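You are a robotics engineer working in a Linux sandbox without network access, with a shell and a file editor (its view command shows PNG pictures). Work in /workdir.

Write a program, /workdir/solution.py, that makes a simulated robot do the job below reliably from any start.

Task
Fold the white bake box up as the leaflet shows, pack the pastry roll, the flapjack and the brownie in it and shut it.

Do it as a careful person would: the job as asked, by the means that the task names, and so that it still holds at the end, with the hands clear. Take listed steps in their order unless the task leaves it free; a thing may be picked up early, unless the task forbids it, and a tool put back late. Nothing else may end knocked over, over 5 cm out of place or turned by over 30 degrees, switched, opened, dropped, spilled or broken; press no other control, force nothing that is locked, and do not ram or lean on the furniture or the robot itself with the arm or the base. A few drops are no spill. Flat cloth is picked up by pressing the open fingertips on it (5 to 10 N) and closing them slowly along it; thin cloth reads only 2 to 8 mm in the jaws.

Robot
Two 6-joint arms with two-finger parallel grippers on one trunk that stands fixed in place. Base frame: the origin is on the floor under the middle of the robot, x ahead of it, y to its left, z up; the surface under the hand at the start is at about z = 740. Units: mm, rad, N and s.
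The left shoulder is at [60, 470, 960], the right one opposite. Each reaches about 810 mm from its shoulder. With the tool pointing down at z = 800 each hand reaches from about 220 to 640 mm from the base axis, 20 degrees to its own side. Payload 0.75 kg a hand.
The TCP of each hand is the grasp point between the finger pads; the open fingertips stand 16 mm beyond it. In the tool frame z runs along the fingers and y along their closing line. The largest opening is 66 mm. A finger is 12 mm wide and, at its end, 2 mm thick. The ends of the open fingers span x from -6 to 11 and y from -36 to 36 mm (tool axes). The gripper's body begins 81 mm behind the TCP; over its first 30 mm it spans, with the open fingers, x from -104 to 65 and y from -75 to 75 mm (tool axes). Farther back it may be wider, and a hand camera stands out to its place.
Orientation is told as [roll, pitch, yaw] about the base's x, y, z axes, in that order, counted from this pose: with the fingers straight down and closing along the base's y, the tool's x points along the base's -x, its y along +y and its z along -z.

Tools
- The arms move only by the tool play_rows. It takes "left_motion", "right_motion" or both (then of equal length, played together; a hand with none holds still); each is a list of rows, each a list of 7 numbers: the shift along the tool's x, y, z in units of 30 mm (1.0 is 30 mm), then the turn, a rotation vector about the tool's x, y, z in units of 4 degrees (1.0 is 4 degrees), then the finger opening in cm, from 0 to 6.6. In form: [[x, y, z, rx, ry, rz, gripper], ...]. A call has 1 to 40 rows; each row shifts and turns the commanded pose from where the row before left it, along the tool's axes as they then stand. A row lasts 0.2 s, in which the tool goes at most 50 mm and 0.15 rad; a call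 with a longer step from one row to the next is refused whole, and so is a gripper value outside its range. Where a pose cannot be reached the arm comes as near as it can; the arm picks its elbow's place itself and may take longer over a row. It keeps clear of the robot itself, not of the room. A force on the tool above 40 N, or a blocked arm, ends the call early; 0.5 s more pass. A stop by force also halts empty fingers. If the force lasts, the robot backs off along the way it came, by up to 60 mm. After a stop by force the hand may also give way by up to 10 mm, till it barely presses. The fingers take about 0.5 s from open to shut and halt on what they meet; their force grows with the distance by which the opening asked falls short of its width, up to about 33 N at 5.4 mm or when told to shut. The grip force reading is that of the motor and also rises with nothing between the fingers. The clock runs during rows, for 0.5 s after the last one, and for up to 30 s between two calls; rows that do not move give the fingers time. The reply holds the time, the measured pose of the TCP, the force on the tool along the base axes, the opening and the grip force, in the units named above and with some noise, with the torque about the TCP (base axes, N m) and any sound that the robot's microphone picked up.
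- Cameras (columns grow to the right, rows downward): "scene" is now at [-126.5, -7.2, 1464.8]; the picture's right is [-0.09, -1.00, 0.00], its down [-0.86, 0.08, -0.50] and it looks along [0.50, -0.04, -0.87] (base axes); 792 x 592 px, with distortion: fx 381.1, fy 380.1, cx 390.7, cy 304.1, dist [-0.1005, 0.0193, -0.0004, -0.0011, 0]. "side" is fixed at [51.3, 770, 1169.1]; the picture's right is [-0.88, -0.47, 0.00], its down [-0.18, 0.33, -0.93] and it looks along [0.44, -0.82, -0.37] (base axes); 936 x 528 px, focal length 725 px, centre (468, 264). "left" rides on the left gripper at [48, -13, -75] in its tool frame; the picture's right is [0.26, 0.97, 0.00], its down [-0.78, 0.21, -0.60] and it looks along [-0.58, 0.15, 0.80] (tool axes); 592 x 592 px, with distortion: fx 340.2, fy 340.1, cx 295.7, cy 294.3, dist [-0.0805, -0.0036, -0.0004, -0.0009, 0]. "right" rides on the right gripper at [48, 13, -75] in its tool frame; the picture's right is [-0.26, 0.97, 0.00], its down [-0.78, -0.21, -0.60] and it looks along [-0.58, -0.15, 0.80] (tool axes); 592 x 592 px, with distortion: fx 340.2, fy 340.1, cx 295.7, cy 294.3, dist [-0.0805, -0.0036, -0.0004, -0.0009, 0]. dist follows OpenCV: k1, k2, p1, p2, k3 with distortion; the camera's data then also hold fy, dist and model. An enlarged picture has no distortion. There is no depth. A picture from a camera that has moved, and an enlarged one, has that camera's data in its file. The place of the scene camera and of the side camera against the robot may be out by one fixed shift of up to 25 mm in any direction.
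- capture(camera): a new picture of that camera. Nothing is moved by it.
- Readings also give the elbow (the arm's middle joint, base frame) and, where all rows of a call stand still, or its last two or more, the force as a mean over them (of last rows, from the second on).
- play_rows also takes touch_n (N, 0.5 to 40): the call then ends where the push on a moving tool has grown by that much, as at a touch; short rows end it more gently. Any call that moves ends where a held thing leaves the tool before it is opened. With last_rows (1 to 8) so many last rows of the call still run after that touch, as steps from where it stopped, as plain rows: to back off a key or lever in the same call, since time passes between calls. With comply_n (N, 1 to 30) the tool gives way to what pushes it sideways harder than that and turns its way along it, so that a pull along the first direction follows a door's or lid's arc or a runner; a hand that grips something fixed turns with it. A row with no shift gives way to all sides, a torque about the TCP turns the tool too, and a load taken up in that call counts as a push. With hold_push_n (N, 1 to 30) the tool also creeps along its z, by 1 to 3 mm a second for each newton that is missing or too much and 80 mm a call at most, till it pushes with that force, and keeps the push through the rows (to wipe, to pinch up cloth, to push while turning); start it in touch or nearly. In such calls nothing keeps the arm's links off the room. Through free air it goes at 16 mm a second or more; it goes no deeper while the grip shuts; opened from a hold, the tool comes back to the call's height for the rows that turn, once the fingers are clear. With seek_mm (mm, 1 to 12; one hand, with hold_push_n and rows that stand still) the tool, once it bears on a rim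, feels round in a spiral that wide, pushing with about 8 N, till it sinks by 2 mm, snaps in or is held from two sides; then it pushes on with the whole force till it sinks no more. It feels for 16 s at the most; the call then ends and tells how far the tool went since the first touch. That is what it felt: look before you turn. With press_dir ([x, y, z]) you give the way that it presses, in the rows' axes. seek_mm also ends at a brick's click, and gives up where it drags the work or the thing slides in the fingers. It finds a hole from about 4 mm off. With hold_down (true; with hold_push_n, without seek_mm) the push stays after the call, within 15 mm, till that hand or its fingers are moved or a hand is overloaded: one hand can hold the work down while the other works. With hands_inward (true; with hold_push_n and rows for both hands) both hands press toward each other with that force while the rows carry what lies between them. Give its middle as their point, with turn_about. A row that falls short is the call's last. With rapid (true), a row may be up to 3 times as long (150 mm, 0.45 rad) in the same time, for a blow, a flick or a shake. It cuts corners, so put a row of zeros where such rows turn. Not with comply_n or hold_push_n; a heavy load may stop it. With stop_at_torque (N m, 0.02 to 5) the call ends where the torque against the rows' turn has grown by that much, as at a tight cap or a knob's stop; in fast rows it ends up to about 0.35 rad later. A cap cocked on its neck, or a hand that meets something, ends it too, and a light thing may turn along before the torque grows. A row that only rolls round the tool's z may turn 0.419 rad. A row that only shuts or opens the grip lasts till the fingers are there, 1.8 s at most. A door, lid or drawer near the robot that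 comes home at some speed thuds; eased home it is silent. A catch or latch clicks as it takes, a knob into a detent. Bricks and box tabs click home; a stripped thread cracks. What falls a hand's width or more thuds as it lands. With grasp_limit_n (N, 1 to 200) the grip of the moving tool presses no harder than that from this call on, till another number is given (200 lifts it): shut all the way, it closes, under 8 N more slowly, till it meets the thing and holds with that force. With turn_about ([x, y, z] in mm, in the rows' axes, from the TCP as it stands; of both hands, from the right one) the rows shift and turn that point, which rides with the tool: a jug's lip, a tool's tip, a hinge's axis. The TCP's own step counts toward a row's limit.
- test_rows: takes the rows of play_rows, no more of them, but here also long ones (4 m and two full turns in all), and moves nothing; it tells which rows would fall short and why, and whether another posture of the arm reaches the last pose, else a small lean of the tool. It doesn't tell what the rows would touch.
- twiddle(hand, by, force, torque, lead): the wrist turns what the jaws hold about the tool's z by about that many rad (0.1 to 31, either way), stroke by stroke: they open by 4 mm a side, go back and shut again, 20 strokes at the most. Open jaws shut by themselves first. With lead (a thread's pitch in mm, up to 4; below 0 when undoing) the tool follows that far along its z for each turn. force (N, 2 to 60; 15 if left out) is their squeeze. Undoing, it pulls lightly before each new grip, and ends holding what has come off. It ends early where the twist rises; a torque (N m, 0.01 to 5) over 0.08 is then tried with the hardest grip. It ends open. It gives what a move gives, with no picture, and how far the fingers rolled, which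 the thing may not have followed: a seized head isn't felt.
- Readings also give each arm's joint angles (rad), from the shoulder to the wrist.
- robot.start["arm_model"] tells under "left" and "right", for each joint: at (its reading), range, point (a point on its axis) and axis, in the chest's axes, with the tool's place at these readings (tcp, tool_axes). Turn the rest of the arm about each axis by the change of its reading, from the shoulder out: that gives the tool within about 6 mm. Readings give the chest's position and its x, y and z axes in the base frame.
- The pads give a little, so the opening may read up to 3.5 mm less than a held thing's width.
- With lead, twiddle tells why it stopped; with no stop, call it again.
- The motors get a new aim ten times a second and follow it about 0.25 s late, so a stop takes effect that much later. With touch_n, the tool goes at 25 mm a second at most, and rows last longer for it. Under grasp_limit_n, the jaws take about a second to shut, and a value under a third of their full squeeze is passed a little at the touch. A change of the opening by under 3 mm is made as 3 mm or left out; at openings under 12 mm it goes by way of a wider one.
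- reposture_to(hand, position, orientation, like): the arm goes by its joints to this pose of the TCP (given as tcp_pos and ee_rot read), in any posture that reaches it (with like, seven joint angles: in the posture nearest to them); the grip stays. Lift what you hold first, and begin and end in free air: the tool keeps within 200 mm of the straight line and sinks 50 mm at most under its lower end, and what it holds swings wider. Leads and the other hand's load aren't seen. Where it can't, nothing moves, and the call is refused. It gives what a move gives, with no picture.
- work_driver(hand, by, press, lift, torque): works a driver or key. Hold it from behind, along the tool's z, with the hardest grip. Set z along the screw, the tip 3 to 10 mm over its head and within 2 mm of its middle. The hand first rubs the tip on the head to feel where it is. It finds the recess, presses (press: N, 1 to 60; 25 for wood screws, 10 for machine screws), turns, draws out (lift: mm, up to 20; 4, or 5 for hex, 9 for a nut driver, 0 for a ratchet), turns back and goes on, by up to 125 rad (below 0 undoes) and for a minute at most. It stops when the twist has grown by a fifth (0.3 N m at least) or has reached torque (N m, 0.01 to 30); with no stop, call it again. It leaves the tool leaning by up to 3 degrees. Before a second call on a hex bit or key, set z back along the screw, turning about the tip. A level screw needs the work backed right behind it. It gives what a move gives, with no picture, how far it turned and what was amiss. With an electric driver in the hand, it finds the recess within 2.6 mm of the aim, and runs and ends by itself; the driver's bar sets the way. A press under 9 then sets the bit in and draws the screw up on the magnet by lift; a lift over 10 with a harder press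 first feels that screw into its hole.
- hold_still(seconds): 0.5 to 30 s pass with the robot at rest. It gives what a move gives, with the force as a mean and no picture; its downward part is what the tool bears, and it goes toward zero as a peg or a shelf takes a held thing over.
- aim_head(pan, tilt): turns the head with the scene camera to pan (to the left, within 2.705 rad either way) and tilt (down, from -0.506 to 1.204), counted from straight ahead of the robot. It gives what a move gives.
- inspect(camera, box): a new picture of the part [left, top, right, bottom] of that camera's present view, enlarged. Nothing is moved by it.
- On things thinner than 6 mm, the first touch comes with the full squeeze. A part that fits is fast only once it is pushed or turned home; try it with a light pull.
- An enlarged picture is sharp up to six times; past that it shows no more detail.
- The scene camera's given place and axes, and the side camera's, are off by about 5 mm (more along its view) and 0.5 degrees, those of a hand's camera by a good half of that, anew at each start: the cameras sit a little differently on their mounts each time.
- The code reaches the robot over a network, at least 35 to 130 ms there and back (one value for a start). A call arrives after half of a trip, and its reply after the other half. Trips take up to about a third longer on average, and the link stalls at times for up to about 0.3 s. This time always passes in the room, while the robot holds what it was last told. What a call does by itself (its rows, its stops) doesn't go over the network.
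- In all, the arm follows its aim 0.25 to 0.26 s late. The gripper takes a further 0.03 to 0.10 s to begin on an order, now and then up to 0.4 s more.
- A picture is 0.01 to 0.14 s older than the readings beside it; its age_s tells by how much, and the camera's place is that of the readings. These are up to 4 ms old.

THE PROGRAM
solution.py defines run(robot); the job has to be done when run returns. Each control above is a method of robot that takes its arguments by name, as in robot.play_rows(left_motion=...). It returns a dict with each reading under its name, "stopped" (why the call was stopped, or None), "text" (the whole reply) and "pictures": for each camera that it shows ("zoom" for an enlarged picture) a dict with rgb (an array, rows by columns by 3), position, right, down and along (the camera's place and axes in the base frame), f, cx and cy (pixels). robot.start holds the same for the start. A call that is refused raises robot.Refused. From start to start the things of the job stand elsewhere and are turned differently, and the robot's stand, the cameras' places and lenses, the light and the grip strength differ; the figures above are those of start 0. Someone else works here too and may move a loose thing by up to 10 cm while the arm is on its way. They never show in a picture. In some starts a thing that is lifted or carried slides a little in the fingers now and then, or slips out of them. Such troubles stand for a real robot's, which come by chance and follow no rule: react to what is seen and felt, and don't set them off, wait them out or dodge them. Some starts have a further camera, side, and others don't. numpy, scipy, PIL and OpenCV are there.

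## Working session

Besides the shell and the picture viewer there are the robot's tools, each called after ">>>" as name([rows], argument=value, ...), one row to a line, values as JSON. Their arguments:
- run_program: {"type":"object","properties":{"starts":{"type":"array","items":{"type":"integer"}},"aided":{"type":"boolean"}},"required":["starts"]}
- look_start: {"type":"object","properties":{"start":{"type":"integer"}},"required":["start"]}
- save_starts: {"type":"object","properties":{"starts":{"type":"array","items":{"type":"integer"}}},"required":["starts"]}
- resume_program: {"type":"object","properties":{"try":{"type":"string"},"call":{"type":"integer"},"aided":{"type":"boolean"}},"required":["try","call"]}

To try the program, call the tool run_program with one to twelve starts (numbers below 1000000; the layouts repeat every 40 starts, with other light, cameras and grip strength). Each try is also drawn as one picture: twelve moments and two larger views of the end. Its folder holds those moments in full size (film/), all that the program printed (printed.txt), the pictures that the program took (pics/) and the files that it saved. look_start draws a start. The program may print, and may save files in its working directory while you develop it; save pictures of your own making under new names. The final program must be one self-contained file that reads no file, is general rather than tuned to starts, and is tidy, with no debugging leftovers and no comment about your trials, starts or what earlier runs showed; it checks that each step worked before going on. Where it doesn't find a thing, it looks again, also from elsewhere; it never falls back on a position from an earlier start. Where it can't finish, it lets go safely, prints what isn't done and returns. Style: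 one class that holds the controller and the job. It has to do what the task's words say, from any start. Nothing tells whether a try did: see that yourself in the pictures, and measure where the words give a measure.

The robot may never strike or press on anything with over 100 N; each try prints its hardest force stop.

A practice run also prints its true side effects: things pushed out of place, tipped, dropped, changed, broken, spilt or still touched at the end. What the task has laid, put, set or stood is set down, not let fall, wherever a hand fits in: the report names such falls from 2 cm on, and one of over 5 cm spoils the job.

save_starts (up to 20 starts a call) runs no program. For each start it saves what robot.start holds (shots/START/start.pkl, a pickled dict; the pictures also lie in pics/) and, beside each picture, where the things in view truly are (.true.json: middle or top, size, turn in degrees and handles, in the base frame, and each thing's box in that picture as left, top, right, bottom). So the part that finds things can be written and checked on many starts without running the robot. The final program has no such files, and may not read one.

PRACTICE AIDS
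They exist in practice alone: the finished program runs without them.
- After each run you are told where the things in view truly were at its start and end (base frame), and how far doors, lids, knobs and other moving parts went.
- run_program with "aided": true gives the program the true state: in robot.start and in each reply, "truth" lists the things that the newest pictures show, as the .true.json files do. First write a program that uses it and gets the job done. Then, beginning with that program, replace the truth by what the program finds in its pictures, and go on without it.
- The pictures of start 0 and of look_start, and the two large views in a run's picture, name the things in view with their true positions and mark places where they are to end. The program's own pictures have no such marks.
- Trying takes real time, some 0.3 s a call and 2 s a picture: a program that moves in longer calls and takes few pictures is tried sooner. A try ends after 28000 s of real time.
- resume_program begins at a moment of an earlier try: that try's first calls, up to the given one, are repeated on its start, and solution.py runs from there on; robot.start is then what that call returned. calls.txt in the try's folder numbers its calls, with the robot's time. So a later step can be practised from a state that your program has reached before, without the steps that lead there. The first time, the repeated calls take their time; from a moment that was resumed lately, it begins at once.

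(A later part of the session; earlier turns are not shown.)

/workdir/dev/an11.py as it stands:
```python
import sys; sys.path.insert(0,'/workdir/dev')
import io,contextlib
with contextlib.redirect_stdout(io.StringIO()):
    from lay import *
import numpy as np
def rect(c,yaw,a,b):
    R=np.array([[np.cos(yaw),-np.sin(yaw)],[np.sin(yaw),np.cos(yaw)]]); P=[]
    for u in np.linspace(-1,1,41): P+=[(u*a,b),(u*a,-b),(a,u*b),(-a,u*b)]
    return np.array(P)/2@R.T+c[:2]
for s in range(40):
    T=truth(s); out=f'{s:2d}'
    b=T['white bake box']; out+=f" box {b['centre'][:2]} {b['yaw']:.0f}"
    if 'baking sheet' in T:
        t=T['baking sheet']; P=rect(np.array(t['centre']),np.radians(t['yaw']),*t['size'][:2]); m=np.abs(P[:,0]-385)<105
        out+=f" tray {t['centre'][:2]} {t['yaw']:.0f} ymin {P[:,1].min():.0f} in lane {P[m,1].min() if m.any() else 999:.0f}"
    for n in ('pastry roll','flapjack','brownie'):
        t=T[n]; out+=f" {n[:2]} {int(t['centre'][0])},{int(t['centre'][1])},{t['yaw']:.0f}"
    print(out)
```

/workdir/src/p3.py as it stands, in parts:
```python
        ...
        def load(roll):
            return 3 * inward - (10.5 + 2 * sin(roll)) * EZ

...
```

```bash
cd /workdir; cat dev/lab.py dev/lay.py dev/m2.py dev/mont.py; cat solution.py | head -60; ls runs | tail -15; ls shots | wc -l; ls shots/0 shots/0/pics
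```

```text
import pickle, os
from core import *
np.set_printoptions(precision=1,suppress=True,linewidth=200)
D=np.radians
SHORT={'right side':'R','left side':'L','front wall':'F','wall top':'T','inner wall':'I','back wall':'B','lid':'Lid','lid flap':'Flap','right lid wing':'RW','left lid wing':'LW','right front ear':'RF','left front ear':'LF','right back ear':'RB','left back ear':'LB'}
class LabMixin:
    def truth(self):
        return {t['name']:t for t in self.last.get('truth',[])}
    def true_box(self):
        T=self.truth(); b=T['white bake box']; c=np.array(b['centre'][:2]); 
        ref={'right side':(-91.5,0),'left side':(91.5,0),'front wall':(0,74),'back wall':(0,-74)}
        A=[(0,0)];B=[c]
        for k,v in ref.items():
            if 'white bake box '+k in T: A.append(v);B.append(T['white bake box '+k]['pivot'][:2])
        A=np.array(A,float);B=np.array(B,float); a=A-A.mean(0); bb=B-B.mean(0)
        yaw=np.arctan2((a[:,0]*bb[:,1]-a[:,1]*bb[:,0]).sum(),(a*bb).sum()) if len(A)>1 else D(b['yaw']-180)
        y2=D(b['yaw']); y2=yaw+(y2-yaw+np.pi/2)%np.pi-np.pi/2
        return np.array([*(B.mean(0)-rz(yaw)[:2,:2]@A.mean(0)),(yaw+y2)/2])
    def say(self,tag,*hands):
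        T=self.truth(); s=f'[{self.calls}] {tag}:'
        b=T.get('white bake box')
        if b: s+=f" box {[int(x) for x in b['centre']]} {b['yaw']:.0f} t{b['tilt']}"
        s+=' '+' '.join(f"{v}{T['white bake box '+k]['now']:.0f}" for k,v in SHORT.items() if 'white bake box '+k in T and abs(T['white bake box '+k]['now'])>0.6)
        for h in hands:
            p,R=self.pose(h); a,_=self.aim(h); B=rz(self.box[2])
            s+=f" | {h[0]} tip {B.T@(p-self.world([0,0,0]))} e {B.T@(p-a)} w{self.last[h+'_opening']:.0f} g{self.last[h+'_finger_force']:.0f}"
        for l in self.last.get('text','').split('\n'):
            if 'sound' in l or 'heard' in l or 'micro' in l: s+=' '+l
        print(s)
    def save(self,name):
        d={k:v for k,v in self.__dict__.items() if k not in("robot","last") and not callable(v)}
        pickle.dump(d,open(name+'.pkl','wb')); print('saved',name,'at call',self.calls)
    def restore(self,path):
        self.__dict__.update(pickle.load(open(path,'rb')))
    def snap(self,camera='scene',centre=(0,0,20),size=170):
        if not hasattr(self,'full'): self.full={}
        if camera not in self.full:
            p=self.picture(camera); self.full[camera]={k:v for k,v in p.items() if k!='rgb'}
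        p=self.full[camera]; pos,ax=told_pose(p); c=self.world(centre); u=project(p,c,pos,ax); r=size*p['f']/np.linalg.norm(c-pos)
        W,H=(792,592) if camera=='scene' else (936,528); a=H/W
        return self.picture(camera,[max(0,u[0]-r),max(0,u[1]-r*a),min(W,u[0]+r),min(H,u[1]+r*a)])
    def tool(self,yaw,lean=0,toward=0):
        """box-frame tool: yaw of closing line from box y; hand leans by lean toward azimuth 'toward' (deg)"""
        return rz(self.box[2])@turn([-np.sin(D(toward)),np.cos(D(toward)),0],D(lean))@rz(D(yaw))@DOWN
    def park(self,h):
        self.swing(h,np.array([330.,-SIDE[h]*470,930]),DOWN)
    def calibrate(self,hands=HANDS):
        self.box=self.true_box(); views=[];fingers={}
        for h in HANDS: self.resync(h)
        for h in HANDS: self.park(h)
        c=self.world([0,-60,0]); self.call('aim_head',pan=float(np.arctan2(c[1],c[0]+110)),tilt=0.9)
        pic=self.snap(centre=(0,-60,0),size=300); v=self.lock_outline(pic,self.cam_pose(pic)); views.append(v)
        for h in hands:
            s=SIDE[h]; pics=[]; az=np.degrees(np.arctan2(*(SHOULDER[h]-c)[1::-1])-self.box[2])
            for (x,y,z),yaw,lean,to in [((-60,-40,190),0,0,0),((-70,-40,130),0,30,az+40),((-30,-60,140),90*s,25,az),((-40,30,120),45*s,35,az-50),((-20,0,150),-60*s,30,az),((-60,20,100),20*s,20,az+90),((-60,0,110),-20*s,40,az+10)]:
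                tip=self.world([x,y+(70 if h=='left' else 0),z]); R=self.tool(yaw,lean,to)
                if self.solve(h,tip,R) is None: print('skip',h,x,y,z); continue
                self.swing(h,tip,R); e0=self.pose(h)[0]-self.aim(h)[0]; self.settle(h); pic=self.picture(h); pics.append(pic)
                v=self.lock_outline(pic,self.cam_pose(pic)); print(h,e0,self.pose(h)[0]-self.aim(h)[0],self.calls,v and len(v['points']))
                if v: views.append(v)
            fingers[h]=self.lock_fingers(h,pics); self.park(h)
        print('rms',np.round(self.adjust(views,fingers),2).tolist(),[len(f['points']) for f in fingers.values()])
        for h in hands: print(h,'off',np.degrees(self.offset[h]),'cam',self.cam_error[h][:3],np.degrees(self.cam_error[h][3:]),'bias',(self.bias[h]*1000).round().tolist())
        print('scene',self.cam_error['scene'][:3],np.degrees(self.cam_error['scene'][3:]),'box',self.box*[1,1,57.3],'true',self.true_box()*[1,1,57.3])
    def play(self,h,steps,**o):
        ok=super().play(h,steps,**o)
        LOG.append(dict(h=h,sent=self.sent[h].copy(),goal=self.goal[h].copy(),slide=self.slide[h].copy(),q=self.read_q(h),load=self.load[h].copy(),n=len(steps),call=self.calls,F=self.last[h+'_contact_force']))
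        return ok
    def mark(self,name,h='right'):
        self.move(h,(None,)); self.save(name); pickle.dump(LOG,open('log.pkl','wb'))
LOG=[]
class Lab(LabMixin,Core): pass
import json,glob,numpy as np,sys,pickle
sys.path.insert(0,'/workdir/dev')
from core import *
from PIL import Image
def truth(s):
    T={}
    for f in sorted(glob.glob(f'/workdir/shots/{s}/pics/*.true.json')):
        for t in json.load(open(f))['things']: T.setdefault(t['name'],t)
    return T
def boxpose(T):
    b=T['white bake box']; c=np.array(b['centre'][:2])
    ref={'right side':(-91.5,0),'left side':(91.5,0),'front wall':(0,74),'back wall':(0,-74)}
    A=[(0,0)];B=[c]
    for k,v in ref.items():
        if 'white bake box '+k in T: A.append(v);B.append(T['white bake box '+k]['pivot'][:2])
    A=np.array(A,float);B=np.array(B,float); a=A-A.mean(0); bb=B-B.mean(0)
    yaw=np.arctan2((a[:,0]*bb[:,1]-a[:,1]*bb[:,0]).sum(),(a*bb).sum())
    return np.array([*(B.mean(0)-rz(yaw)[:2,:2]@A.mean(0)),yaw])
if __name__=='__main__':
  tiles=[]
  for s in range(40):
    T=truth(s); st=pickle.load(open(f'/workdir/shots/{s}/start.pkl','rb')); p=st['pictures']['scene']
    k=5.; X,Y=np.meshgrid(np.arange(950,100,-k),np.arange(600,-900,-k),indexing='ij')
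    uv=project(p,np.stack([X,Y,X*0+740],-1),*told_pose(p)); im=sample(p['rgb'],uv); im=(255*np.clip(im/np.percentile(im,99.5),0,1)**0.7).astype(np.uint8)
    px=lambda x,y:(int((600-y)/k),int((950-x)/k))
    for h in HANDS: cv2.circle(im,px(*SHOULDER[h][:2]),int(700/k),(255,0,0),1)
    cv2.putText(im,str(s),(3,14),0,.5,(255,255,0),2); tiles.append(im)
  Image.fromarray(np.vstack([np.hstack(tiles[i:i+5]) for i in range(0,40,5)])).save('/workdir/v/a.png')
import sys,glob,numpy as np,cv2
from PIL import Image
run=sorted(glob.glob(f'/workdir/runs/{sys.argv[1]}*'))[-1]; cols=int(sys.argv[2]); w=int(sys.argv[3]); sel=sys.argv[4] if len(sys.argv)>4 else ':'
fs=[f for f in sorted(glob.glob(run+'/pics/*zoom*.png'),key=lambda f:int(f.split('/')[-1].split('_')[0]))]
fs=eval(f'fs[{sel}]'); ims=[]
for f in fs:
    im=np.array(Image.open(f).convert('RGB')); im=(255*np.clip(im/np.percentile(im,99.5),0,1)**0.6).astype(np.uint8)
    im=cv2.resize(im,(w,w*im.shape[0]//im.shape[1]),interpolation=cv2.INTER_AREA); cv2.putText(im,f.split('/')[-1][:3],(3,14),0,.45,(255,0,0),1); ims.append(im)
H=max(i.shape[0] for i in ims); ims=[np.pad(i,((0,H-i.shape[0]),(0,0),(0,0))) for i in ims]
while len(ims)%cols: ims.append(ims[0]*0)
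Image.fromarray(np.vstack([np.hstack(ims[i:i+cols]) for i in range(0,len(ims),cols)])).save('/workdir/v/a.png'); print(len(fs))
import sys,glob,numpy as np,cv2
from PIL import Image
# mont.py run [first] [cols] [width] : montage of the program's pictures
run=sorted(glob.glob(f'/workdir/runs/{sys.argv[1]}*'))[-1]
sel=sys.argv[2] if len(sys.argv)>2 else ':'
cols=int(sys.argv[3]) if len(sys.argv)>3 else 3; w=int(sys.argv[4]) if len(sys.argv)>4 else 460
fs=[f for f in sorted(glob.glob(run+'/pics/*.png'),key=lambda f:int(f.split('/')[-1].split('_')[0])) if '/000_' not in f]
fs=eval(f'fs[{sel}]') if ':' in sel else [fs[int(i)] for i in sel.split(',')]
h=int(w*0.66); ims=[]
for f in fs:
    im=np.array(Image.open(f).convert('RGB')); im=(255*np.clip(im/np.percentile(im,99.5),0,1)**0.8).astype(np.uint8)
    k=min(w/im.shape[1],h/im.shape[0]); im=cv2.resize(im,None,fx=k,fy=k,interpolation=cv2.INTER_AREA)
    o=np.zeros((h,w,3),np.uint8); o[:im.shape[0],:im.shape[1]]=im[:h,:w]; cv2.putText(o,f.split('/')[-1][:-4],(3,14),0,.45,(255,0,0),1); ims.append(o)
while len(ims)%cols: ims.append(ims[0]*0)
Image.fromarray(np.vstack([np.hstack(ims[i:i+cols]) for i in range(0,len(ims),cols)])).save('/workdir/v/a.png'); print(len(fs))
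import sys; sys.path.insert(0,'/workdir/dev')
from job import *
def run(robot):
    j=Job(robot); j.restore('/workdir/runs/046_start16/l.pkl')
    j.shut(); j.mark('m')
035_start16
036_start16
037_start16
038_start16
039_start16
040_start16
041_start16
042_start16
043_start16
044_start16
045_start16
046_start16
047_start16
048_start16
049_start16
40
shots/0:
pics
start.pkl

shots/0/pics:
000_left.json
000_left.png
000_left.true.json
000_right.json
000_right.png
000_right.true.json
000_scene.json
000_scene.png
000_scene.true.json
000_side.json
000_side.png
000_side.true.json
```

```bash
cd /workdir; cat dev/job.py
```

```text
from lab import *
from model import *
DN=np.array([0,0,-1.]); Z3=np.zeros(3); h='right'
TRUE={'front':'front wall','top':'wall top','inner':'inner wall','back':'back wall','lid':'lid','flap':'lid flap','left wing':'left lid wing','right wing':'right lid wing'}
ABBR={n:''.join(w[0] for w in n.split()).upper() if ' ' in n else n[:2] for n in NAMES}
SEEN=set(); SHOWN={}; PICS=[]
class Job(Lab):
    def __init__(self,robot):
        super().__init__(robot); self.angle={n:0. for n in NAMES[1:]}; self.doubt={n:0. for n in NAMES[1:]}; self.known={}
    def call(self,name,**a):
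        r=super().call(name,**a)
        for l in r.get('text','').split('\n'):
            k=re.sub(r'[-\d.]+','',l)[:40]
            if not re.match(r'(time|left_|right_|chest|head)',l) and (k not in SEEN or re.search('sound|heard|short|reach',l)): SEEN.add(k); print(f'  <{self.calls}>',l[:200])
        self.known.update(self.truth()); return r
    def tang(self,n):
        k='white bake box '+TRUE.get(n,n); t=self.truth().get(k); return np.nan if t is None else t['now']
    def say(self,tag,*hands):
        s=f'[{self.calls}] {tag}:'
        if 'white bake box' in self.truth():
            b=self.true_box(); d=self.box-b; s+=f" box {b[0]:.0f},{b[1]:.0f},{np.degrees(b[2]):.0f} t{self.truth()['white bake box']['tilt']} err {d[0]:.0f},{d[1]:.0f},{(np.degrees(d[2])+180)%360-180:.1f}"
        s+=' '+' '.join(f"{ABBR[n]}{self.tang(n):.0f}"+(f"({self.angle[n]:.0f})" if not abs(self.tang(n)-self.angle[n])<2.5 else '') for n in NAMES[1:] if abs(self.tang(n)-SHOWN.get(n,0))>1.5 or (tag=='survey' and abs(self.angle[n])>3))
        SHOWN.update({n:self.tang(n) for n in NAMES[1:] if abs(self.tang(n)-SHOWN.get(n,0))>1.5})
        for k in hands:
            p,R=self.pose(k); a,_=self.aim(k); B=rz(self.box[2])
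            s+=f" | tip {(B.T@(p-self.world([0,0,0]))).round()} e {(B.T@(p-a)).round()} w{self.last[k+'_opening']:.0f} g{self.last[k+'_finger_force']:.0f}"
        print(s)
    def op(self,hand=h): return self.last[hand+'_opening']
    def wait(self,s): self.call('hold_still',seconds=s)
    def up(self,z=75,hand=h):
        tip=self.aim(hand)[0]; self.move(hand,(np.r_[tip[:2],max(tip[2],TABLE+z)],None,None,Z3),speed=120)
    def state(self): return np.r_[self.box,list(self.angle.values())]
    def family(self,name): return [name]+[m for n in NAMES[1:] if PANELS[n][0]==name for m in self.family(n)]
    def expect(self,name,angle,doubt=10.): self.angle[name],self.doubt[name]=angle,doubt
    def measure(self,pics,slack=6.,scan=()):
        views=[(p,self.cam_pose(p)) for p in pics]; state=self.state(); before=state.copy()
        spread=np.r_[slack,slack,slack/130,list(self.doubt.values())]
        if scan:
            state[:3]=fit_box(views,state,spread)[0][:3]
            for name in scan:
                k=[2+INDEX[name]]; group=[INDEX[n] for n in self.family(name)]; tried=np.arange(0,121,2.)/len(k)
                sc=[sum(edge_score(p,c,np.where(np.isin(np.arange(len(state)),k),a,state),group) for p,c in views)-abs(a-state[k[0]])/40 for a in tried]
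                state[k]=tried[np.argmax(sc)]; spread[k]=4
        state,error,sought,found=fit_box(views,state,spread)
        PICS.append(dict(pics=[{k:v for k,v in p.items() if k not in('white','clear','smooth')} for p in pics],cams=[v[1] for v in views],before=before,after=state,spread=spread,truth=self.truth(),call=self.calls))
        good=found.sum()>max(25,0.45*sought.sum())
        if good:
            self.box=state[:3]
            for n,a,e in zip(NAMES[1:],state[3:],error[3:]): self.angle[n]=a; self.doubt[n]=min(self.doubt[n],max(2*e,2.))
        else: print('  poor fit',self.calls,found.sum(),sought.sum())
        return good
    def survey(self,*scan,tag='survey'):
        self.up(); self.swing(h,np.array([300.,-560,950]),DOWN,66); self.resync(h); pic=self.snap('scene',(0,-60,10),290)
        if not self.measure([pic],10,scan):
            self.box=find_box(pic,self.cam_pose(pic),self.state(),self.box[2]+np.radians(np.arange(-40,41,4)))[0]; self.measure([pic],8,scan)
        self.say(tag)
    def peek(self,*scan,hand=h):
        pic=self.picture(hand); return self.measure([pic],5,scan) or self.measure([pic],15,scan)
    def stand(self,pivot,azimuth,roll,w,grip=None,flip=0):
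        out=rz(self.box[2]+D(azimuth))@[np.cos(D(roll)),0,np.sin(D(roll))]
        return self.world(pivot)+out*w/2,self.tool(azimuth-90+flip,roll,azimuth+180),w if grip is None else grip
    def best_flip(self,poses,hand=h):
        def cost(f):
            q=None;c=0
            for p in poses(f):
                q=self.solve(hand,p[0],p[1],q)
                if q is None: return 1e9
                c=max(c,abs(q[5]))
            return c
        return min((0,180),key=cost)
    def hover(self,pose,*scan,high=72,hand=h):
        for _ in range(2):
            tip,R,g=pose()[:3]; self.up(high,hand); self.swing(hand,np.r_[tip[:2],max(TABLE+high+8,tip[2]+15)],R,g)
            if self.peek(*scan,hand=hand): return
            self.survey(*scan)
    def land(self,pose,press=7):
        tip,R,g=pose
        self.move(h,(np.r_[tip[:2],self.aim(h)[0][2]],R,g),(tip+[0,0,7],),speed=70); self.settle(h)
        self.move(h,(tip,),(None,None,None,press*DN),speed=20)
    def reach(self,pose,rolls,hand=h):
        q=self.goal[hand]; best=None
        for r in rolls:
            n=self.solve(hand,*pose(r)[:2],q)
            if n is None or (best is not None and np.abs(n-q).max()>0.25): break
            best,q=r,n
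        return best
    def hinge(self,name):
        _,at,way,shape=PANELS[name]; u=np.array([*way,0.]); L=54.8 if name=='top' else max((np.array(shape)-at)@way)
        return np.array([at[0],-210 if 'wing' in name else at[1],3.]),u,np.degrees(np.arctan2(u[1],u[0])),L
    def bent(self,name): return self.angle[name]+(self.angle['inner'] if name=='top' else 0)
    def tbent(self,name): return self.tang(name)+(self.tang('inner') if name=='top' else 0)
    def set_bent(self,name,a,doubt=10):
        self.expect(name,a,doubt)
    def lift(self,name,goal=34):
        """edge pinch cycles till the panel stands at the goal"""
        o,u,azimuth,L=self.hinge(name); scan=(); misses=0
        for attempt in range(6):
            def layout():
                a=self.bent(name); out=L*np.cos(D(a)); w0=min(66,out+19); gap=min(7.5,(w0-out)*0.5)
                return a,w0,gap,o+u*(out+gap-w0),-np.degrees(3/w0)+(0,-0.8,0.8)[misses%3]
            a,w0,gap,P,r0=layout()
            f=self.best_flip(lambda f:[self.stand(P,azimuth,r,w,flip=f) for r,w in((0,66),(25,50),(35,40))])
            S=lambda r,w,g=None:self.stand(P,azimuth,r,w,g,f)
            self.hover(lambda:S(r0,w0),*scan); scan=(name,); a,w0,gap,P,r0=layout(); U=rz(self.box[2])@u
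            if a>=goal: return f
            A=lambda:f" {self.tbent(name):.0f}/{self.op():.0f}/{self.last['right_finger_force']:.0f}"
            log=f'{name} est {a:.0f} true {self.tbent(name):.0f}'
            self.land(S(r0,w0),8); limit=(34 if name=="top" else 20) if a<6 else self.reach(lambda r:S(r,40),range(0,54,2))-2
            load=lambda r:(10.5+2*np.sin(D(r)))*DN-3*U
            self.move(h,S(r0,w0-gap,w0-gap-7),(None,),(None,None,None,9*DN-3*U),grasp_limit_n=8); log+=f' limit {limit} pinch'+A(); w=self.op()
            holds=lambda:self.last['right_finger_force']>2
            if holds():
                self.move(h,(*S(3,w,w-7),load(0)),S(7,w,w-7),spin=0.1 if a<6 else 0.2); log+=A(); r=7
                while holds() and r<limit:
                    r=min(r+15,limit); w=self.op(); self.move(h,(*S(r,w-2,w-9),load(r)),spin=0.22); log+=A()
                if holds(): self.wait(4)
                w=self.op(); self.set_bent(name,0.55*(a+1.2*r)-4)
                self.move(h,(*S(r/2,w,w-4),7*DN)); self.move(h,(None,None,w0),(None,),grasp_limit_n=200); self.move(h,(*S(0,w0),Z3))
            else:
                self.move(h,(None,None,w0,Z3),grasp_limit_n=200)
            misses+=self.bent(name)<6
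            print(log,'rest',A())
        raise RuntimeError('not lifted')
    def grab(self,name,f,s=13):
        o,u,azimuth,L=self.hinge(name); a=self.bent(name); r=float(np.clip(a-60,-24,0))
        def F(r,g=0): return self.stand(np.array([*o[:2],1.5])+(rz(D(azimuth))@[-np.sin(D(r)),0,np.cos(D(r))])*s,azimuth,r,0,g,f)
        self.F=F; w=min(60,L*np.cos(D(a))+14); A=o+u*(L*np.cos(D(a))+8)+[0,0,2]
        tip,R,_=self.stand(A-(u*np.cos(D(r))+EZ*np.sin(D(r)))*w,azimuth,r,w,flip=f)
        self.move(h,(np.r_[tip[:2],self.aim(h)[0][2]],R,w),(tip,),speed=70); self.say(f'astride {r:.0f}',h)
        self.move(h,F(r),(None,),(None,),speed=25,grasp_limit_n=15); self.say('shut',h)
        self.move(h,F(0)); self.say('upright',h)
    def overbend(self,top=54,hold=8):
        F=self.F; top=self.reach(F,range(0,top+1,2))
        self.move(h,*[F(r) for r in np.linspace(0,top,5)[1:]],spin=0.35); self.say(f'over {top}',h); self.wait(hold)
        self.move(h,F(top/2),F(0))
    def let_go(self):
        self.move(h,(None,None,30),(None,),grasp_limit_n=200); self.up()
    def carry(self,target):
        tip,R=self.aim(h); local=rz(self.box[2]).T@(tip-self.world(Z3)); Rl=rz(self.box[2]).T@R
        self.move(h,(self.world(local,target),rz(target[2])@Rl),speed=80,spin=0.3); self.box=np.array(target,float); self.say('carried',h)
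    def side(self,s,target=None):
        name='left side' if s>0 else 'right side'
        self.grab(name,self.lift(name))
        if target is not None: self.carry(target)
        self.overbend(); self.let_go(); self.expect(name,80); self.expect(name[:-4]+'front ear',0,2); self.expect(name[:-4]+'back ear',0,2); self.survey(name)
    def leaning(self,hand,tip,lean,spin=0):
        d=SHOULDER[hand]-tip; az=np.arctan2(d[1],d[0])
        return rz(az+np.pi)@ry(-D(lean))@rz(D(spin))@DOWN
    def pin(self,at,lean=33,press=9):
        l='left'; tip=self.world(at); R=self.leaning(l,tip,lean)
        self.up(75,l); self.swing(l,tip+[0,0,75],R,0); self.move(l,(tip+[0,0,9],)); self.settle(l)
        self.move(l,(tip+[0,0,2],),(None,None,None,press*DN),speed=20,grasp_limit_n=10); self.say('pin',l)
    def unpin(self,park=True):
        l='left'; self.move(l,(None,None,None,Z3)); self.up(90,l)
        if park: self.park(l)
    def ear(self,sx,sy,top=153):
        n=('left' if sx>0 else 'right'); name=n+(' front' if sy>0 else ' back')+' ear'
        def E(b,side,f,g=None):
            a=D(side); u=np.array([sx*np.cos(a),0,np.sin(a)]); m=np.array([-sx*np.sin(a),0,np.cos(a)])
            e=np.cos(D(b))*np.array([0,sy,0])+np.sin(D(b))*m
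            return self.world(np.array([sx*91.5,sy*70.7,1.5])+u*34+e*36),self.tool(-90*sy+sx*sy*b+f),g
        a=self.angle[name]; f=self.best_flip(lambda f:[E(b,88,f) for b in np.linspace(a,top,6)])
        self.hover(lambda:E(a,self.angle[n+' side'],f,24))
        self.move(h,(np.r_[E(a,self.angle[n+' side'],f)[0][:2],self.aim(h)[0][2]],),E(a,self.angle[n+' side'],f),speed=70)
        self.move(h,(None,None,0),grasp_limit_n=5); self.say(f'ear {sx} {sy}',h)
        self.move(h,*[E(b,92,f) for b in np.linspace(a,top,11)[1:]]); self.say('top',h); self.wait(8)
        self.move(h,*[E(b,90,f) for b in np.linspace(top,92,5)[1:]]); self.move(h,(None,None,16),grasp_limit_n=200); self.up(); self.expect(name,90,5); self.say('rest')
    def inner_point(self,phi,top,inner,d,off=0.,x=0.):
        v=lambda a:np.array([0,np.cos(D(a)),np.sin(D(a))])
        return np.array([x,74,1.5])+51.2*v(phi)+6.7*v(phi+top)+d*v(phi+top+inner)+off*v(phi+top+inner-90)
    def raise_front(self):
        l='left'; self.lift('top',20); top=self.angle['top']; self.say('survey')
        f=self.best_flip(lambda f:[self.stand((0,0,3),90,30,0,flip=f)])
        pose=lambda:self.stand((0,2,3),90,30,0,flip=f)
        self.hover(pose); self.land(pose(),10); self.say('pinned',h)
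        def P(phi,top,d,off,lean,down=0):
            tip=self.world(self.inner_point(phi,top,0,d,off,-30)-down*EZ); return tip,self.leaning(l,tip,lean)
        tip,R=P(0,top,48,0,35,12); back=rz(self.box[2])@EY
        self.up(75,l); self.swing(l,tip+back*14+60*EZ,R,0); self.move(l,(tip+back*14,)); self.settle(l); self.say('behind',l)
        for p in ((0,top+4,48,0,35,12),(3,42,48,0,35,12),(15,45,48,0,36,12),(30,45,40,1.5,39,3),(45,45,37,1.5,43),(60,42,37,1.5,47),(75,40,37,1.5,51),(90,36,37,1.5,54),(97,34,37,1.5,55)):
            self.move(l,P(*p),speed=40,grasp_limit_n=10); self.say(f'{np.round(p[:2])}',l)
        self.snap('side',(0,70,50),130); self.wait(8)
        self.move(l,P(75,30,37,1.5,51),P(50,20,37,10,45),speed=60); self.up(130,l); self.park(l)
        self.move(h,(None,None,None,Z3)); self.say('rest'); self.expect('front',53,8); self.expect('top',28,8); self.up(130); self.survey()
    def anchor(self,y=-100):
        pose=lambda:(self.world((0,y,3)),self.tool(90+f,25,-90),56)
        f=0; f=self.best_flip(lambda g:[(pose()[0],self.tool(90+g,25,-90))])
        tip,R,g=pose(); self.up(130); self.swing(h,tip+[0,0,110],R,g); self.land(pose(),10); self.say('anchored',h)
    def shift(self,target):
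        a=D(self.angle['right side']); f=self.best_flip(lambda f:[(self.world((-91,0,25)),self.tool(90+f))])
        pose=lambda:(self.world((-91.5-24*np.cos(a),0,25)),self.tool(90+f),30)
        tip,R,g=pose(); self.up(130); self.swing(h,tip+[0,0,70],R,g); self.move(h,(tip,),speed=70); self.move(h,(None,None,0),grasp_limit_n=15); self.say('held',h)
        self.carry(target); self.let_go(); self.up(130); self.survey()
    def fold_over(self):
        l='left'; self.anchor(); phi,top=self.angle['front'],self.angle['top']
        def S(phi,top,inner,d=34,roll=0,w=0,off=1.5,g=None):
            R=rz(self.box[2])@ry(-D(22))@rx(-D(roll))@DOWN
            return self.world(self.inner_point(phi,top,inner,d,off+1.2,-15))+R[:,1]*w/2,R,w if g is None else g
        tip,R,g=S(phi,top,0,35,42,0,14); self.resync(l); self.swing(l,tip+[0,0,70],R,g); self.move(l,(tip,)); self.settle(l)
        for p,load in (((phi,top,0,35,42),0),((70,top+9,0,35,32),0),((90,top+19,0,35,20),1),((91,70,0,35,8,48),3),((91,90,0,35,0,53),4),((90,96,16,35,0,52),4),((90,97,34,36,0,44),4),((90,97,50,37,0,34),4),((90,97,58,38,0,28),2)):
            self.move(l,(*S(*p),load*DN),speed=40,grasp_limit_n=200); self.say(f'{np.round(p[:3])}',l)
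        self.snap('side',(0,50,30),130)
        self.move(l,(*S(90,90,90,36,0,10,0.3,0),Z3),(None,),(None,),speed=30); self.say('squeezed',l); self.snap('side',(0,50,30),130)
        self.wait(3); self.say('waited',l)
        self.move(l,(self.aim(l)[0]+[0,0,5],None,None,-4*DN),speed=20); self.say('pulled',l); self.move(l,(self.aim(l)[0]-[0,0,5],None,None,4*DN),speed=20); self.say('pushed',l)
        self.move(l,(None,None,24,Z3),(None,)); self.say('open',l)
        self.up(120,l); self.park(l); self.move(h,(None,None,None,Z3)); self.up(120)
        for n in ('front','top','inner'): self.expect(n,90,3)
        self.survey()
    def crease(self,name):
        self.grab(name,self.lift(name)); self.overbend(); self.let_go(); self.expect(name,80); self.survey(name)
    def flatten(self,name,hold=8):
        o,u,azimuth,L=self.hinge(name); o=np.r_[o[:2],1.5]; a0=self.angle[name]
        f=self.best_flip(lambda f:[(self.world(o),self.tool(azimuth-90+f,l,azimuth)) for l in (0,30)])
        def P(a,r,lean,off=2.8): return self.world(o+(u*np.cos(D(a))+EZ*np.sin(D(a)))*r+(u*np.sin(D(a))-EZ*np.cos(D(a)))*off),self.tool(azimuth-90+f,lean,azimuth),0
        tip,R,g=P(a0,L-7,32,10); self.up(100); self.swing(h,tip+[0,0,50],R,g); self.move(h,(tip,),speed=70); self.settle(h)
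        for a,r,lean,load in ((a0,L-7,32,0),(105,L-11,26,1),(125,L-14,18,2),(150,L-16,8,4),(176,L-16,0,8)):
            self.move(h,(*P(a,r,lean),load*DN),speed=30); self.say(f'flatten {a:.0f}',h)
        self.wait(hold); self.say('held',h); self.move(h,(*P(150,L-16,8),Z3),P(120,L-16,18),P(95,L-12,26,8),speed=40); self.up(100); self.expect(name,100); self.wait(5); self.say('rest')
    def lid_point(self,back,lid,r,depth=0.,x=0.):
        v=lambda a:np.array([0,-np.cos(D(a)),np.sin(D(a))])
        return np.array([x,-74,1.5])+51*v(back)+r*v(back+lid)+depth*v(back+lid+90)
    def stroke(self,name,peak,hold=8):
        o,u,azimuth,L=self.hinge(name)
        def edge(a): return -L*np.cos(D(a))-1.5*np.sin(D(a)),L*np.sin(D(a))-1.5*np.cos(D(a))-1.5
        def layout():
            a0=self.angle[name]; x,z=edge(a0); return a0,min(L+3,np.sqrt(63.5**2-z*z)+x)
        def at(a,most):
            x,z=edge(a); far=np.hypot(p-x,z); slope=np.degrees(np.arctan2(z,p-x)); roll=most if a>120 else min(most,slope-np.degrees(np.arcsin(min(14/far,1))))
            by_edge=far*(np.cos(D(slope-roll))-0.095*np.sin(D(slope-roll))); by_tip=(p*np.sin(D(a))+1.5+1.5*np.cos(D(a)))/max(np.sin(D(a-roll)),0.1)
            return roll,by_edge if a<roll+85 else by_tip
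        a0,p=layout(); f=self.best_flip(lambda f:[self.stand(o-u*p,azimuth,r,w,flip=f) for r,w in((10,66),(30,50),(40,30))])
        S=lambda r,w,g=None:self.stand(o-u*p,azimuth,r,w,g,f)
        self.hover(lambda:S(0,66),name); a0,p=layout(); r0,w0=at(a0,45); w0=min(66,w0+6)
        self.land(S(r0,w0),9); most=self.reach(lambda r:S(r,25),range(int(r0),47,2))-1; U=rz(self.box[2])@u
        log=f'{name} stroke est {a0:.0f} true {self.tang(name):.0f} p {p:.0f} most {most}'
        for a in [*np.arange(a0+12,peak-8,20),peak]:
            r,w=at(a,most); self.move(h,(*S(r,w,w-1),(11+3*(a>110))*DN-2*U),spin=0.25,speed=20,grasp_limit_n=200); log+=f" [{a:.0f} r{r:.0f} w{w:.0f}: {self.tang(name):.0f}/{self.op():.0f}/{self.last['right_finger_force']:.0f}]"
        self.say(log,h); self.wait(hold); rest=0.59*peak; r,w=at(rest,most); w=min(66,w+7)
        self.move(h,(*S(r,w),6*DN),speed=30); self.move(h,(None,None,None,Z3)); self.up(); self.expect(name,rest,6); self.say('rest')
    def fold(self,name,peak):
        self.lift(name); self.stroke(name,peak)
    def raise_back(self):
        self.resync('left'); self.pin((-30,5,3),32,10); x=86.8+22*np.cos(D(self.angle['left wing']))
        def W(b,f): return self.world(self.lid_point(b,0,70,22,x)),self.tool(90+f,b-40,90)
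        f=self.best_flip(lambda f:[W(b,f) for b in (0,40,74)])
        tip,R=W(0,f); self.up(110); self.swing(h,tip-R[:,2]*80,R,30); self.move(h,(tip,),speed=70); self.move(h,(None,None,0),grasp_limit_n=10); self.say('wing held',h)
        self.move(h,*[W(b,f) for b in np.linspace(0,74,11)],speed=60); self.say('back',h)
        self.wait(8); self.move(h,*[W(b,f) for b in np.linspace(74,44,5)],speed=60); self.move(h,(None,None,26),(None,),grasp_limit_n=200)
        tip,R=W(44,f); self.move(h,(tip-R[:,2]*90,)); self.up(230); self.unpin(); self.expect('back',43); self.survey('back')
    def shut(self):
        b0=self.angle['back']; l='left'; back=rz(self.box[2])@EY; f0=self.angle['flap']
        stop=self.world((0,77,40)); R=self.tool(-90,48,90)
        self.resync(l); self.swing(l,stop+back*25+50*EZ,R,40); self.move(l,(stop+back*12,),(stop,),speed=50); self.settle(l); self.say('stop',l)
        def S(b,lid,r,lean,w=0,off=2.5,f=None): return self.stand(self.lid_point(b,lid,r,-off)-w*np.array([0,np.cos(D(lean)),np.sin(D(lean))]),90,lean,w,flip=flip if f is None else f)
        def B(lid,w=62):
            t=D(90-lid); return self.stand((0,-75.5,38),90,np.degrees(t+np.arcsin((1.5-1.5*np.sin(t)+14.5*np.cos(t))/w)),w,flip=flip)
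        def F(lid,f,d,off=4.5):
            a=D(lid+f-90); p=self.lid_point(90,lid,138.2); d=min(d,(p[2]-63)/np.sin(a))
            return (self.world(p+d*np.array([0,np.cos(a),-np.sin(a)])+off*np.array([0,np.sin(a),np.cos(a)])),)
        flip=self.best_flip(lambda f:[S(b0,0,118,68,f=f),S(90,0,110,50,f=f),S(90,50,60,50,f=f),S(90,90,60,15,f=f)]); print('flip',flip)
        tip,R,g=S(b0,0,122,min(70,115-b0),0,22); self.swing(h,tip+rz(self.box[2])@[0,-60,40],R,g); self.move(h,(tip,)); self.settle(h)
        for p in ((b0,0,122,min(70,115-b0)),(70,0,114,62),(90,0,110,58),(90,12,106,56),(90,25,102,54),(90,48,90,45),(90,48,50,36),(90,48,50,36,62)):
            self.move(h,S(*p),speed=50,grasp_limit_n=200); self.say(f'shut {p[0]:.0f} {p[1]}',h)
        for lid in (50,58):
            self.move(h,B(lid),speed=30); self.settle(h); self.say(f'backed {lid}',h)
        self.move(l,(stop+back*25,),(F(58,f0,29,18)[0]+back*15,),F(58,f0,29,12)); self.settle(l); self.snap('scene',(0,0,70),150)
        for f in np.linspace(f0,110,4):
            self.move(l,F(58,f,29),speed=30); self.say(f'flap {f:.0f}',l)
        self.snap('scene',(0,0,70),150)
        for lid,f,r in ((63,110,64),(68,110,70),(72,110,76),(76,110,81),(80,100,86)):
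            self.move(l,F(lid,f,29),speed=30); self.move(h,B(r),speed=30); self.say(f'lid {lid}',l,h)
        self.snap('scene',(0,0,70),150)
        self.move(l,(self.aim(l)[0]+back*25+10*EZ,),speed=40); self.say('L off'); self.move(l,(self.aim(l)[0]+back*40+50*EZ,)); self.park(l)
        for lid in (90,):
            self.move(h,(*B(lid),5*DN),speed=30); self.say(f'shut {lid}',h)
        self.move(h,(None,None,None,8*DN)); self.say('pressed',h); self.wait(10); self.move(h,(None,None,None,Z3),(self.aim(h)[0]-6*back+8*EZ,),speed=20); self.up(200); self.say('released'); self.wait(10); self.say('later')
        self.swing(h,np.array([300.,-560,950]),DOWN,66); self.snap('scene',(0,0,40),150); self.say('end')
    def pack(self,name,x,y=-6):
        l='left'; self.picture('scene'); t=self.known[name]; c=np.array(t['centre'],float); size=t['size']; a=D(t['yaw'])
        def tool(a,roll=0): return rz(a+np.pi)@ry(-D(30))@rx(D(roll))@DOWN
        far=lambda a:np.linalg.norm(c-216*tool(a)[:,2]-SHOULDER[l])
        a=min((a,a+np.pi),key=far); R=tool(a); down=(size[2]/2-9)/np.cos(D(30)); tip=c+R[:,2]*down
        self.up(100,l); self.swing(l,tip+[0,0,60],R,min(66,size[1]+20)); self.move(l,(tip+[0,0,30],)); self.settle(l); self.picture(l); self.move(l,(tip,),speed=40)
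        self.move(l,(None,None,0),grasp_limit_n=5); self.say('grip '+name,l); w=self.op(l)
        self.move(l,(tip+[0,0,75],),speed=60); self.say('lifted',l); print(self.last['left_contact_force'])
        R=tool(self.box[2]+np.pi/2); tip=self.world((x,y,3+size[2]/2))+R[:,2]*down
        self.swing(l,tip+[0,0,75],R); self.move(l,(tip+[0,0,30],),speed=50); self.settle(l); self.move(l,(tip,),speed=25); self.say('down',l)
        self.move(l,(None,None,w+9),(None,)); self.move(l,(tip+[0,0,80],),speed=50); self.picture('scene'); self.where()
    def where(self):
        print('   ',[(n[:2],(rz(self.true_box()[2]).T@(np.array(t['centre'])-self.world(Z3,self.true_box()))).round().tolist(),round(t['yaw']-np.degrees(self.box[2])),t['tilt']) for n,t in self.truth().items() if n in('pastry roll','flapjack','brownie')] if 'white bake box' in self.truth() else 'no box')
    def spread(self,x=-5,y=-6,w=52):
        l='left'; R=rz(self.box[2]-np.pi/2)@ry(-D(30))@DOWN; tip=self.world((x,y-6,12))
        self.move(l,(tip+[0,0,70],R,0),(tip+[0,0,25],),speed=60); self.settle(l); self.move(l,(tip,),speed=30); self.move(l,*[(None,None,g) for g in np.arange(4,w+1,4)]); self.say('spread',l)
        self.move(l,(None,None,w-10),(tip+[0,0,80],),speed=60); self.picture('scene'); self.where()
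    def mark(self,name,hand=h):
        super().mark(name,hand); pickle.dump(PICS,open('pics.pkl','wb'))
```

View /workdir/start0/pics/000_scene.png

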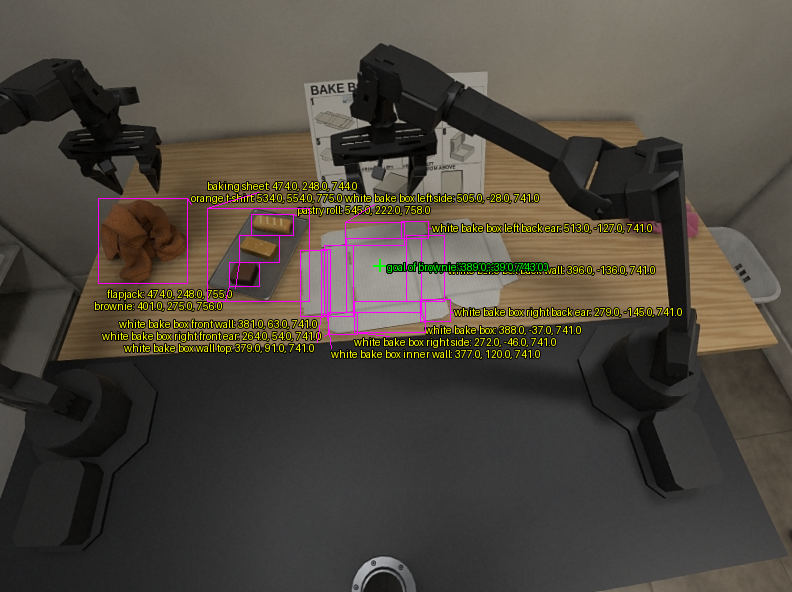

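```bash
cd /workdir; python dev/an11.py; python -c "
import json
d=json.load(open('shots/0/pics/000_scene.true.json'))
for t in d['things']: print(t)
" | cut -c1-260
```

```text
 0 box [388.0, -37.0] -176 tray [474.0, 248.0] -110 ymin 130 in lane 158 pa 545,222,-106 fl 474,248,-115 br 401,275,-102
 1 box [410.0, -187.0] -177 tray [451.0, 197.0] 48 ymin 54 in lane 58 pa 395,247,52 fl 451,197,43 br 509,145,56
 2 box [417.0, -145.0] -175 pa 467,250,52 fl 523,200,43 br 581,147,56
 3 box [444.0, -196.0] 24 tray [496.0, 262.0] -10 ymin 125 in lane 137 pa 509,335,-6 fl 496,262,-15 br 483,185,-2
 4 box [480.0, -137.0] -173 tray [500.0, 169.0] -72 ymin 54 in lane 54 pa 571,193,-68 fl 500,169,-77 br 426,145,-64
 5 box [401.0, -108.0] 160 tray [369.0, 180.0] -75 ymin 70 in lane 74 pa 441,200,-71 fl 369,180,-80 br 294,160,-67
 6 box [416.0, -116.0] -164 tray [396.0, 252.0] 76 ymin 144 in lane 147 pa 324,270,80 fl 396,252,71 br 472,234,84
 7 box [437.0, -79.0] 153 tray [422.0, 235.0] 110 ymin 117 in lane 117 pa 352,209,114 fl 422,235,105 br 495,262,118
 8 box [390.0, -115.0] 140 tray [392.0, 274.0] -117 ymin 146 in lane 146 pa 459,240,-113 fl 392,274,-122 br 323,310,-109
 9 box [421.0, -256.0] 157 tray [448.0, 180.0] 160 ymin 35 in lane 35 pa 423,109,164 fl 448,180,155 br 475,253,168
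10 box [397.0, -114.0] 154 tray [524.0, 218.0] 17 ymin 75 in lane 75 pa 502,290,21 fl 524,218,12 br 547,144,25
11 box [404.0, -85.0] 178 tray [433.0, 260.0] 28 ymin 112 in lane 112 pa 397,326,32 fl 433,260,23 br 470,192,36
12 box [448.0, -120.0] -158 tray [396.0, 188.0] -102 ymin 84 in lane 86 pa 469,172,-98 fl 396,188,-107 br 320,205,-94
13 box [437.0, -146.0] -161 pa 523,175,-105 fl 453,200,-114 br 379,226,-101
14 box [412.0, -156.0] 167 pa 448,158,-147 fl 412,224,-156 br 374,292,-143
15 box [395.0, -103.0] 175 tray [487.0, 256.0] -2 ymin 128 in lane 131 pa 490,331,2 fl 487,256,-7 br 484,178,6
16 box [400.0, -53.0] -178 tray [506.0, 273.0] -80 ymin 173 in lane 173 pa 580,286,-76 fl 506,273,-85 br 429,260,-72
17 box [505.0, -278.0] -167 tray [426.0, 130.0] -9 ymin -6 in lane -6 pa 438,204,-5 fl 426,130,-14 br 413,53,-1
18 box [405.0, -265.0] 146 tray [458.0, 109.0] -65 ymin -16 in lane -16 pa 526,140,-61 fl 458,109,-70 br 387,76,-57
19 box [395.0, -194.0] -179 tray [376.0, 139.0] -33 ymin -9 in lane -9 pa 417,202,-29 fl 376,139,-38 br 333,74,-25
20 box [393.0, -145.0] 176 tray [501.0, 270.0] 136 ymin 125 in lane 125 pa 448,216,140 fl 501,270,131 br 555,326,144
21 box [461.0, -171.0] 177 tray [433.0, 167.0] -155 ymin 20 in lane 20 pa 465,99,-151 fl 433,167,-160 br 400,237,-147
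22 box [452.0, -207.0] -177 tray [414.0, 129.0] 9 ymin -7 in lane -7 pa 402,203,13 fl 414,129,4 br 426,52,17
23 box [437.0, -331.0] 146 tray [400.0, 111.0] 128 ymin -29 in lane -29 pa 341,65,132 fl 400,111,123 br 461,159,136
24 box [451.0, -47.0] 163 tray [394.0, 313.0] -79 ymin 211 in lane 211 pa 467,327,-75 fl 394,313,-84 br 317,298,-71
25 box [492.0, -261.0] -153 pa 656,132,-103 fl 584,154,-112 br 509,176,-99
26 box [441.0, -85.0] 145 tray [459.0, 218.0] 109 ymin 102 in lane 102 pa 388,193,113 fl 459,218,104 br 532,243,117
27 box [490.0, -186.0] 175 tray [377.0, 80.0] -80 ymin -20 in lane -18 pa 451,93,-76 fl 377,80,-85 br 300,67,-72
28 box [402.0, -119.0] -179 tray [424.0, 329.0] 60 ymin 197 in lane 200 pa 359,366,64 fl 424,329,55 br 492,290,68
29 box [396.0, -161.0] 157 tray [430.0, 145.0] -116 ymin 18 in lane 29 pa 497,113,-112 fl 430,145,-121 br 360,179,-108
30 box [401.0, -303.0] 172 tray [396.0, 99.0] 62 ymin -30 in lane -30 pa 330,134,66 fl 396,99,57 br 465,62,70
31 box [430.0, -189.0] -172 tray [320.0, 212.0] -19 ymin 68 in lane 68 pa 344,283,-15 fl 320,212,-24 br 294,139,-11
32 box [396.0, -249.0] 175 tray [377.0, 115.0] -14 ymin -26 in lane -26 pa 395,188,-10 fl 377,115,-19 br 358,39,-6
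33 box [392.0, -229.0] -167 tray [433.0, 122.0] -28 ymin -26 in lane -26 pa 468,188,-24 fl 433,122,-33 br 396,53,-20
34 box [436.0, -118.0] -166 tray [535.0, 177.0] -90 ymin 97 in lane 97 pa 610,177,-86 fl 535,177,-95 br 457,177,-82
35 box [464.0, -83.0] 173 tray [542.0, 254.0] -29 ymin 106 in lane 141 pa 578,320,-25 fl 542,254,-34 br 504,186,-21
36 box [405.0, -119.0] 165 tray [460.0, 217.0] 163 ymin 74 in lane 78 pa 439,145,167 fl 460,217,158 br 483,291,171
37 box [444.0, -159.0] -170 tray [497.0, 272.0] 120 ymin 140 in lane 140 pa 432,235,124 fl 497,272,115 br 565,311,128
38 box [389.0, -33.0] 162 tray [436.0, 322.0] 47 ymin 178 in lane 178 pa 381,373,51 fl 436,322,42 br 493,269,55
39 box [423.0, -261.0] 153 tray [318.0, 114.0] 7 ymin -20 in lane -16 pa 309,189,11 fl 318,114,2 br 327,37,15
{'name': 'white bake box', 'centre': [388.0, -37.0, 741.0], 'size': [183.0, 148.0, 3.0], 'yaw': -176.0, 'tilt': 0, 'foot_top_z': [740.0, 743.0], 'box': [346, 238, 421, 312]}
{'name': 'pastry roll', 'centre': [545.0, 222.0, 758.0], 'size': [100.0, 40.0, 28.0], 'yaw': -106.0, 'tilt': 0, 'foot_top_z': [744.0, 772.0], 'box': [251, 214, 293, 235]}
{'name': 'white bake box inside', 'top': [389.0, -39.0, 743.0], 'size': [156.0, 111.0], 'yaw': -176.0}
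{'name': 'flapjack', 'centre': [474.0, 248.0, 755.0], 'size': [85.0, 38.0, 22.0], 'yaw': -115.0, 'tilt': 0, 'foot_top_z': [744.0, 766.0], 'box': [239, 235, 279, 262]}
{'name': 'brownie', 'centre': [401.0, 275.0, 756.0], 'size': [52.0, 48.0, 24.0], 'yaw': -102.0, 'tilt': 0, 'foot_top_z': [744.0, 768.0], 'box': [229, 262, 259, 286]}
{'name': 'white bake box right side', 'centre': [272.0, -46.0, 741.0], 'moves': 'turns', 'axis': [-0.08, 1.0, 0.0], 'pivot': [297.0, -44.0, 741.0], 'now': 0.0, 'shut_open': [90.0, 0.0], 'box': [354, 301, 425, 332]}
{'name': 'white bake box back wall', 'centre': [396.0, -136.0, 741.0], 'moves': 'turns', 'axis': [-1.0, -0.08, 0.0], 'pivot': [394.0, -111.0, 741.0], 'now': -0.0, 'shut_open': [90.0, 0.0], 'box': [406, 235, 444, 301]}
{'name': 'white bake box front wall', 'centre': [381.0, 63.0, 741.0], 'moves': 'turns', 'axis': [1.0, 0.08, 0.0], 'pivot': [383.0, 37.0, 741.0], 'now': -0.0, 'shut_open': [90.0, 0.0], 'box': [324, 245, 353, 316]}
{'name': 'white bake box right back ear', 'centre': [279.0, -145.0, 741.0], 'handles': [[285.0, -166.0, 741.0]], 'moves': 'turns', 'axis': [-1.0, -0.08, 0.0], 'pivot': [276.0, -116.0, 741.0], 'now': 0.0, 'shut_open': [90.0, 0.0], 'box': [420, 299, 450, 321]}
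{'name': 'orange t-shirt', 'centre': [534.0, 554.0, 775.0], 'corners': [[411.0, 536.0, 745.0], [504.0, 439.0, 743.0], [619.0, 605.0, 799.0], [536.0, 651.0, 771.0]], 'top_z': 843.0, 'own_corners': [[593.0, 579.0, 741.0], [543.0, 531.0, 741.0], [428.0, 565.0, 74
{'name': 'baking sheet', 'centre': [474.0, 248.0, 744.0], 'size': [160.0, 250.0, 8.0], 'yaw': -110.0, 'tilt': 0, 'foot_top_z': [740.0, 748.0], 'box': [207, 208, 309, 301]}
{'name': 'white bake box right front ear', 'centre': [264.0, 54.0, 741.0], 'handles': [[267.0, 77.0, 741.0]], 'moves': 'turns', 'axis': [1.0, 0.08, 0.0], 'pivot': [266.0, 25.0, 741.0], 'now': -0.0, 'shut_open': [90.0, 0.0], 'box': [328, 312, 357, 334]}
{'name': 'white bake box wall top', 'centre': [379.0, 91.0, 741.0], 'moves': 'turns', 'axis': [1.0, 0.08, 0.0], 'pivot': [379.0, 88.0, 741.0], 'now': -0.0, 'shut_open': [90.0, 0.0], 'box': [321, 249, 330, 314]}
{'name': 'white bake box left side', 'centre': [505.0, -28.0, 741.0], 'moves': 'turns', 'axis': [0.08, -1.0, 0.0], 'pivot': [480.0, -30.0, 741.0], 'now': 0.0, 'shut_open': [90.0, 0.0], 'box': [345, 222, 404, 245]}
{'name': 'white bake box inner wall', 'centre': [377.0, 120.0, 741.0], 'handles': [[375.0, 137.0, 741.0]], 'moves': 'turns', 'axis': [1.0, 0.08, 0.0], 'pivot': [378.0, 95.0, 741.0], 'now': -0.0, 'shut_open': [90.0, 0.0], 'box': [300, 250, 327, 316]}
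{'name': 'white bake box left back ear', 'centre': [513.0, -127.0, 741.0], 'handles': [[504.0, -150.0, 741.0]], 'moves': 'turns', 'axis': [-1.0, -0.08, 0.0], 'pivot': [511.0, -99.0, 741.0], 'now': 0.0, 'shut_open': [90.0, 0.0], 'box': [401, 221, 428, 238]}
```

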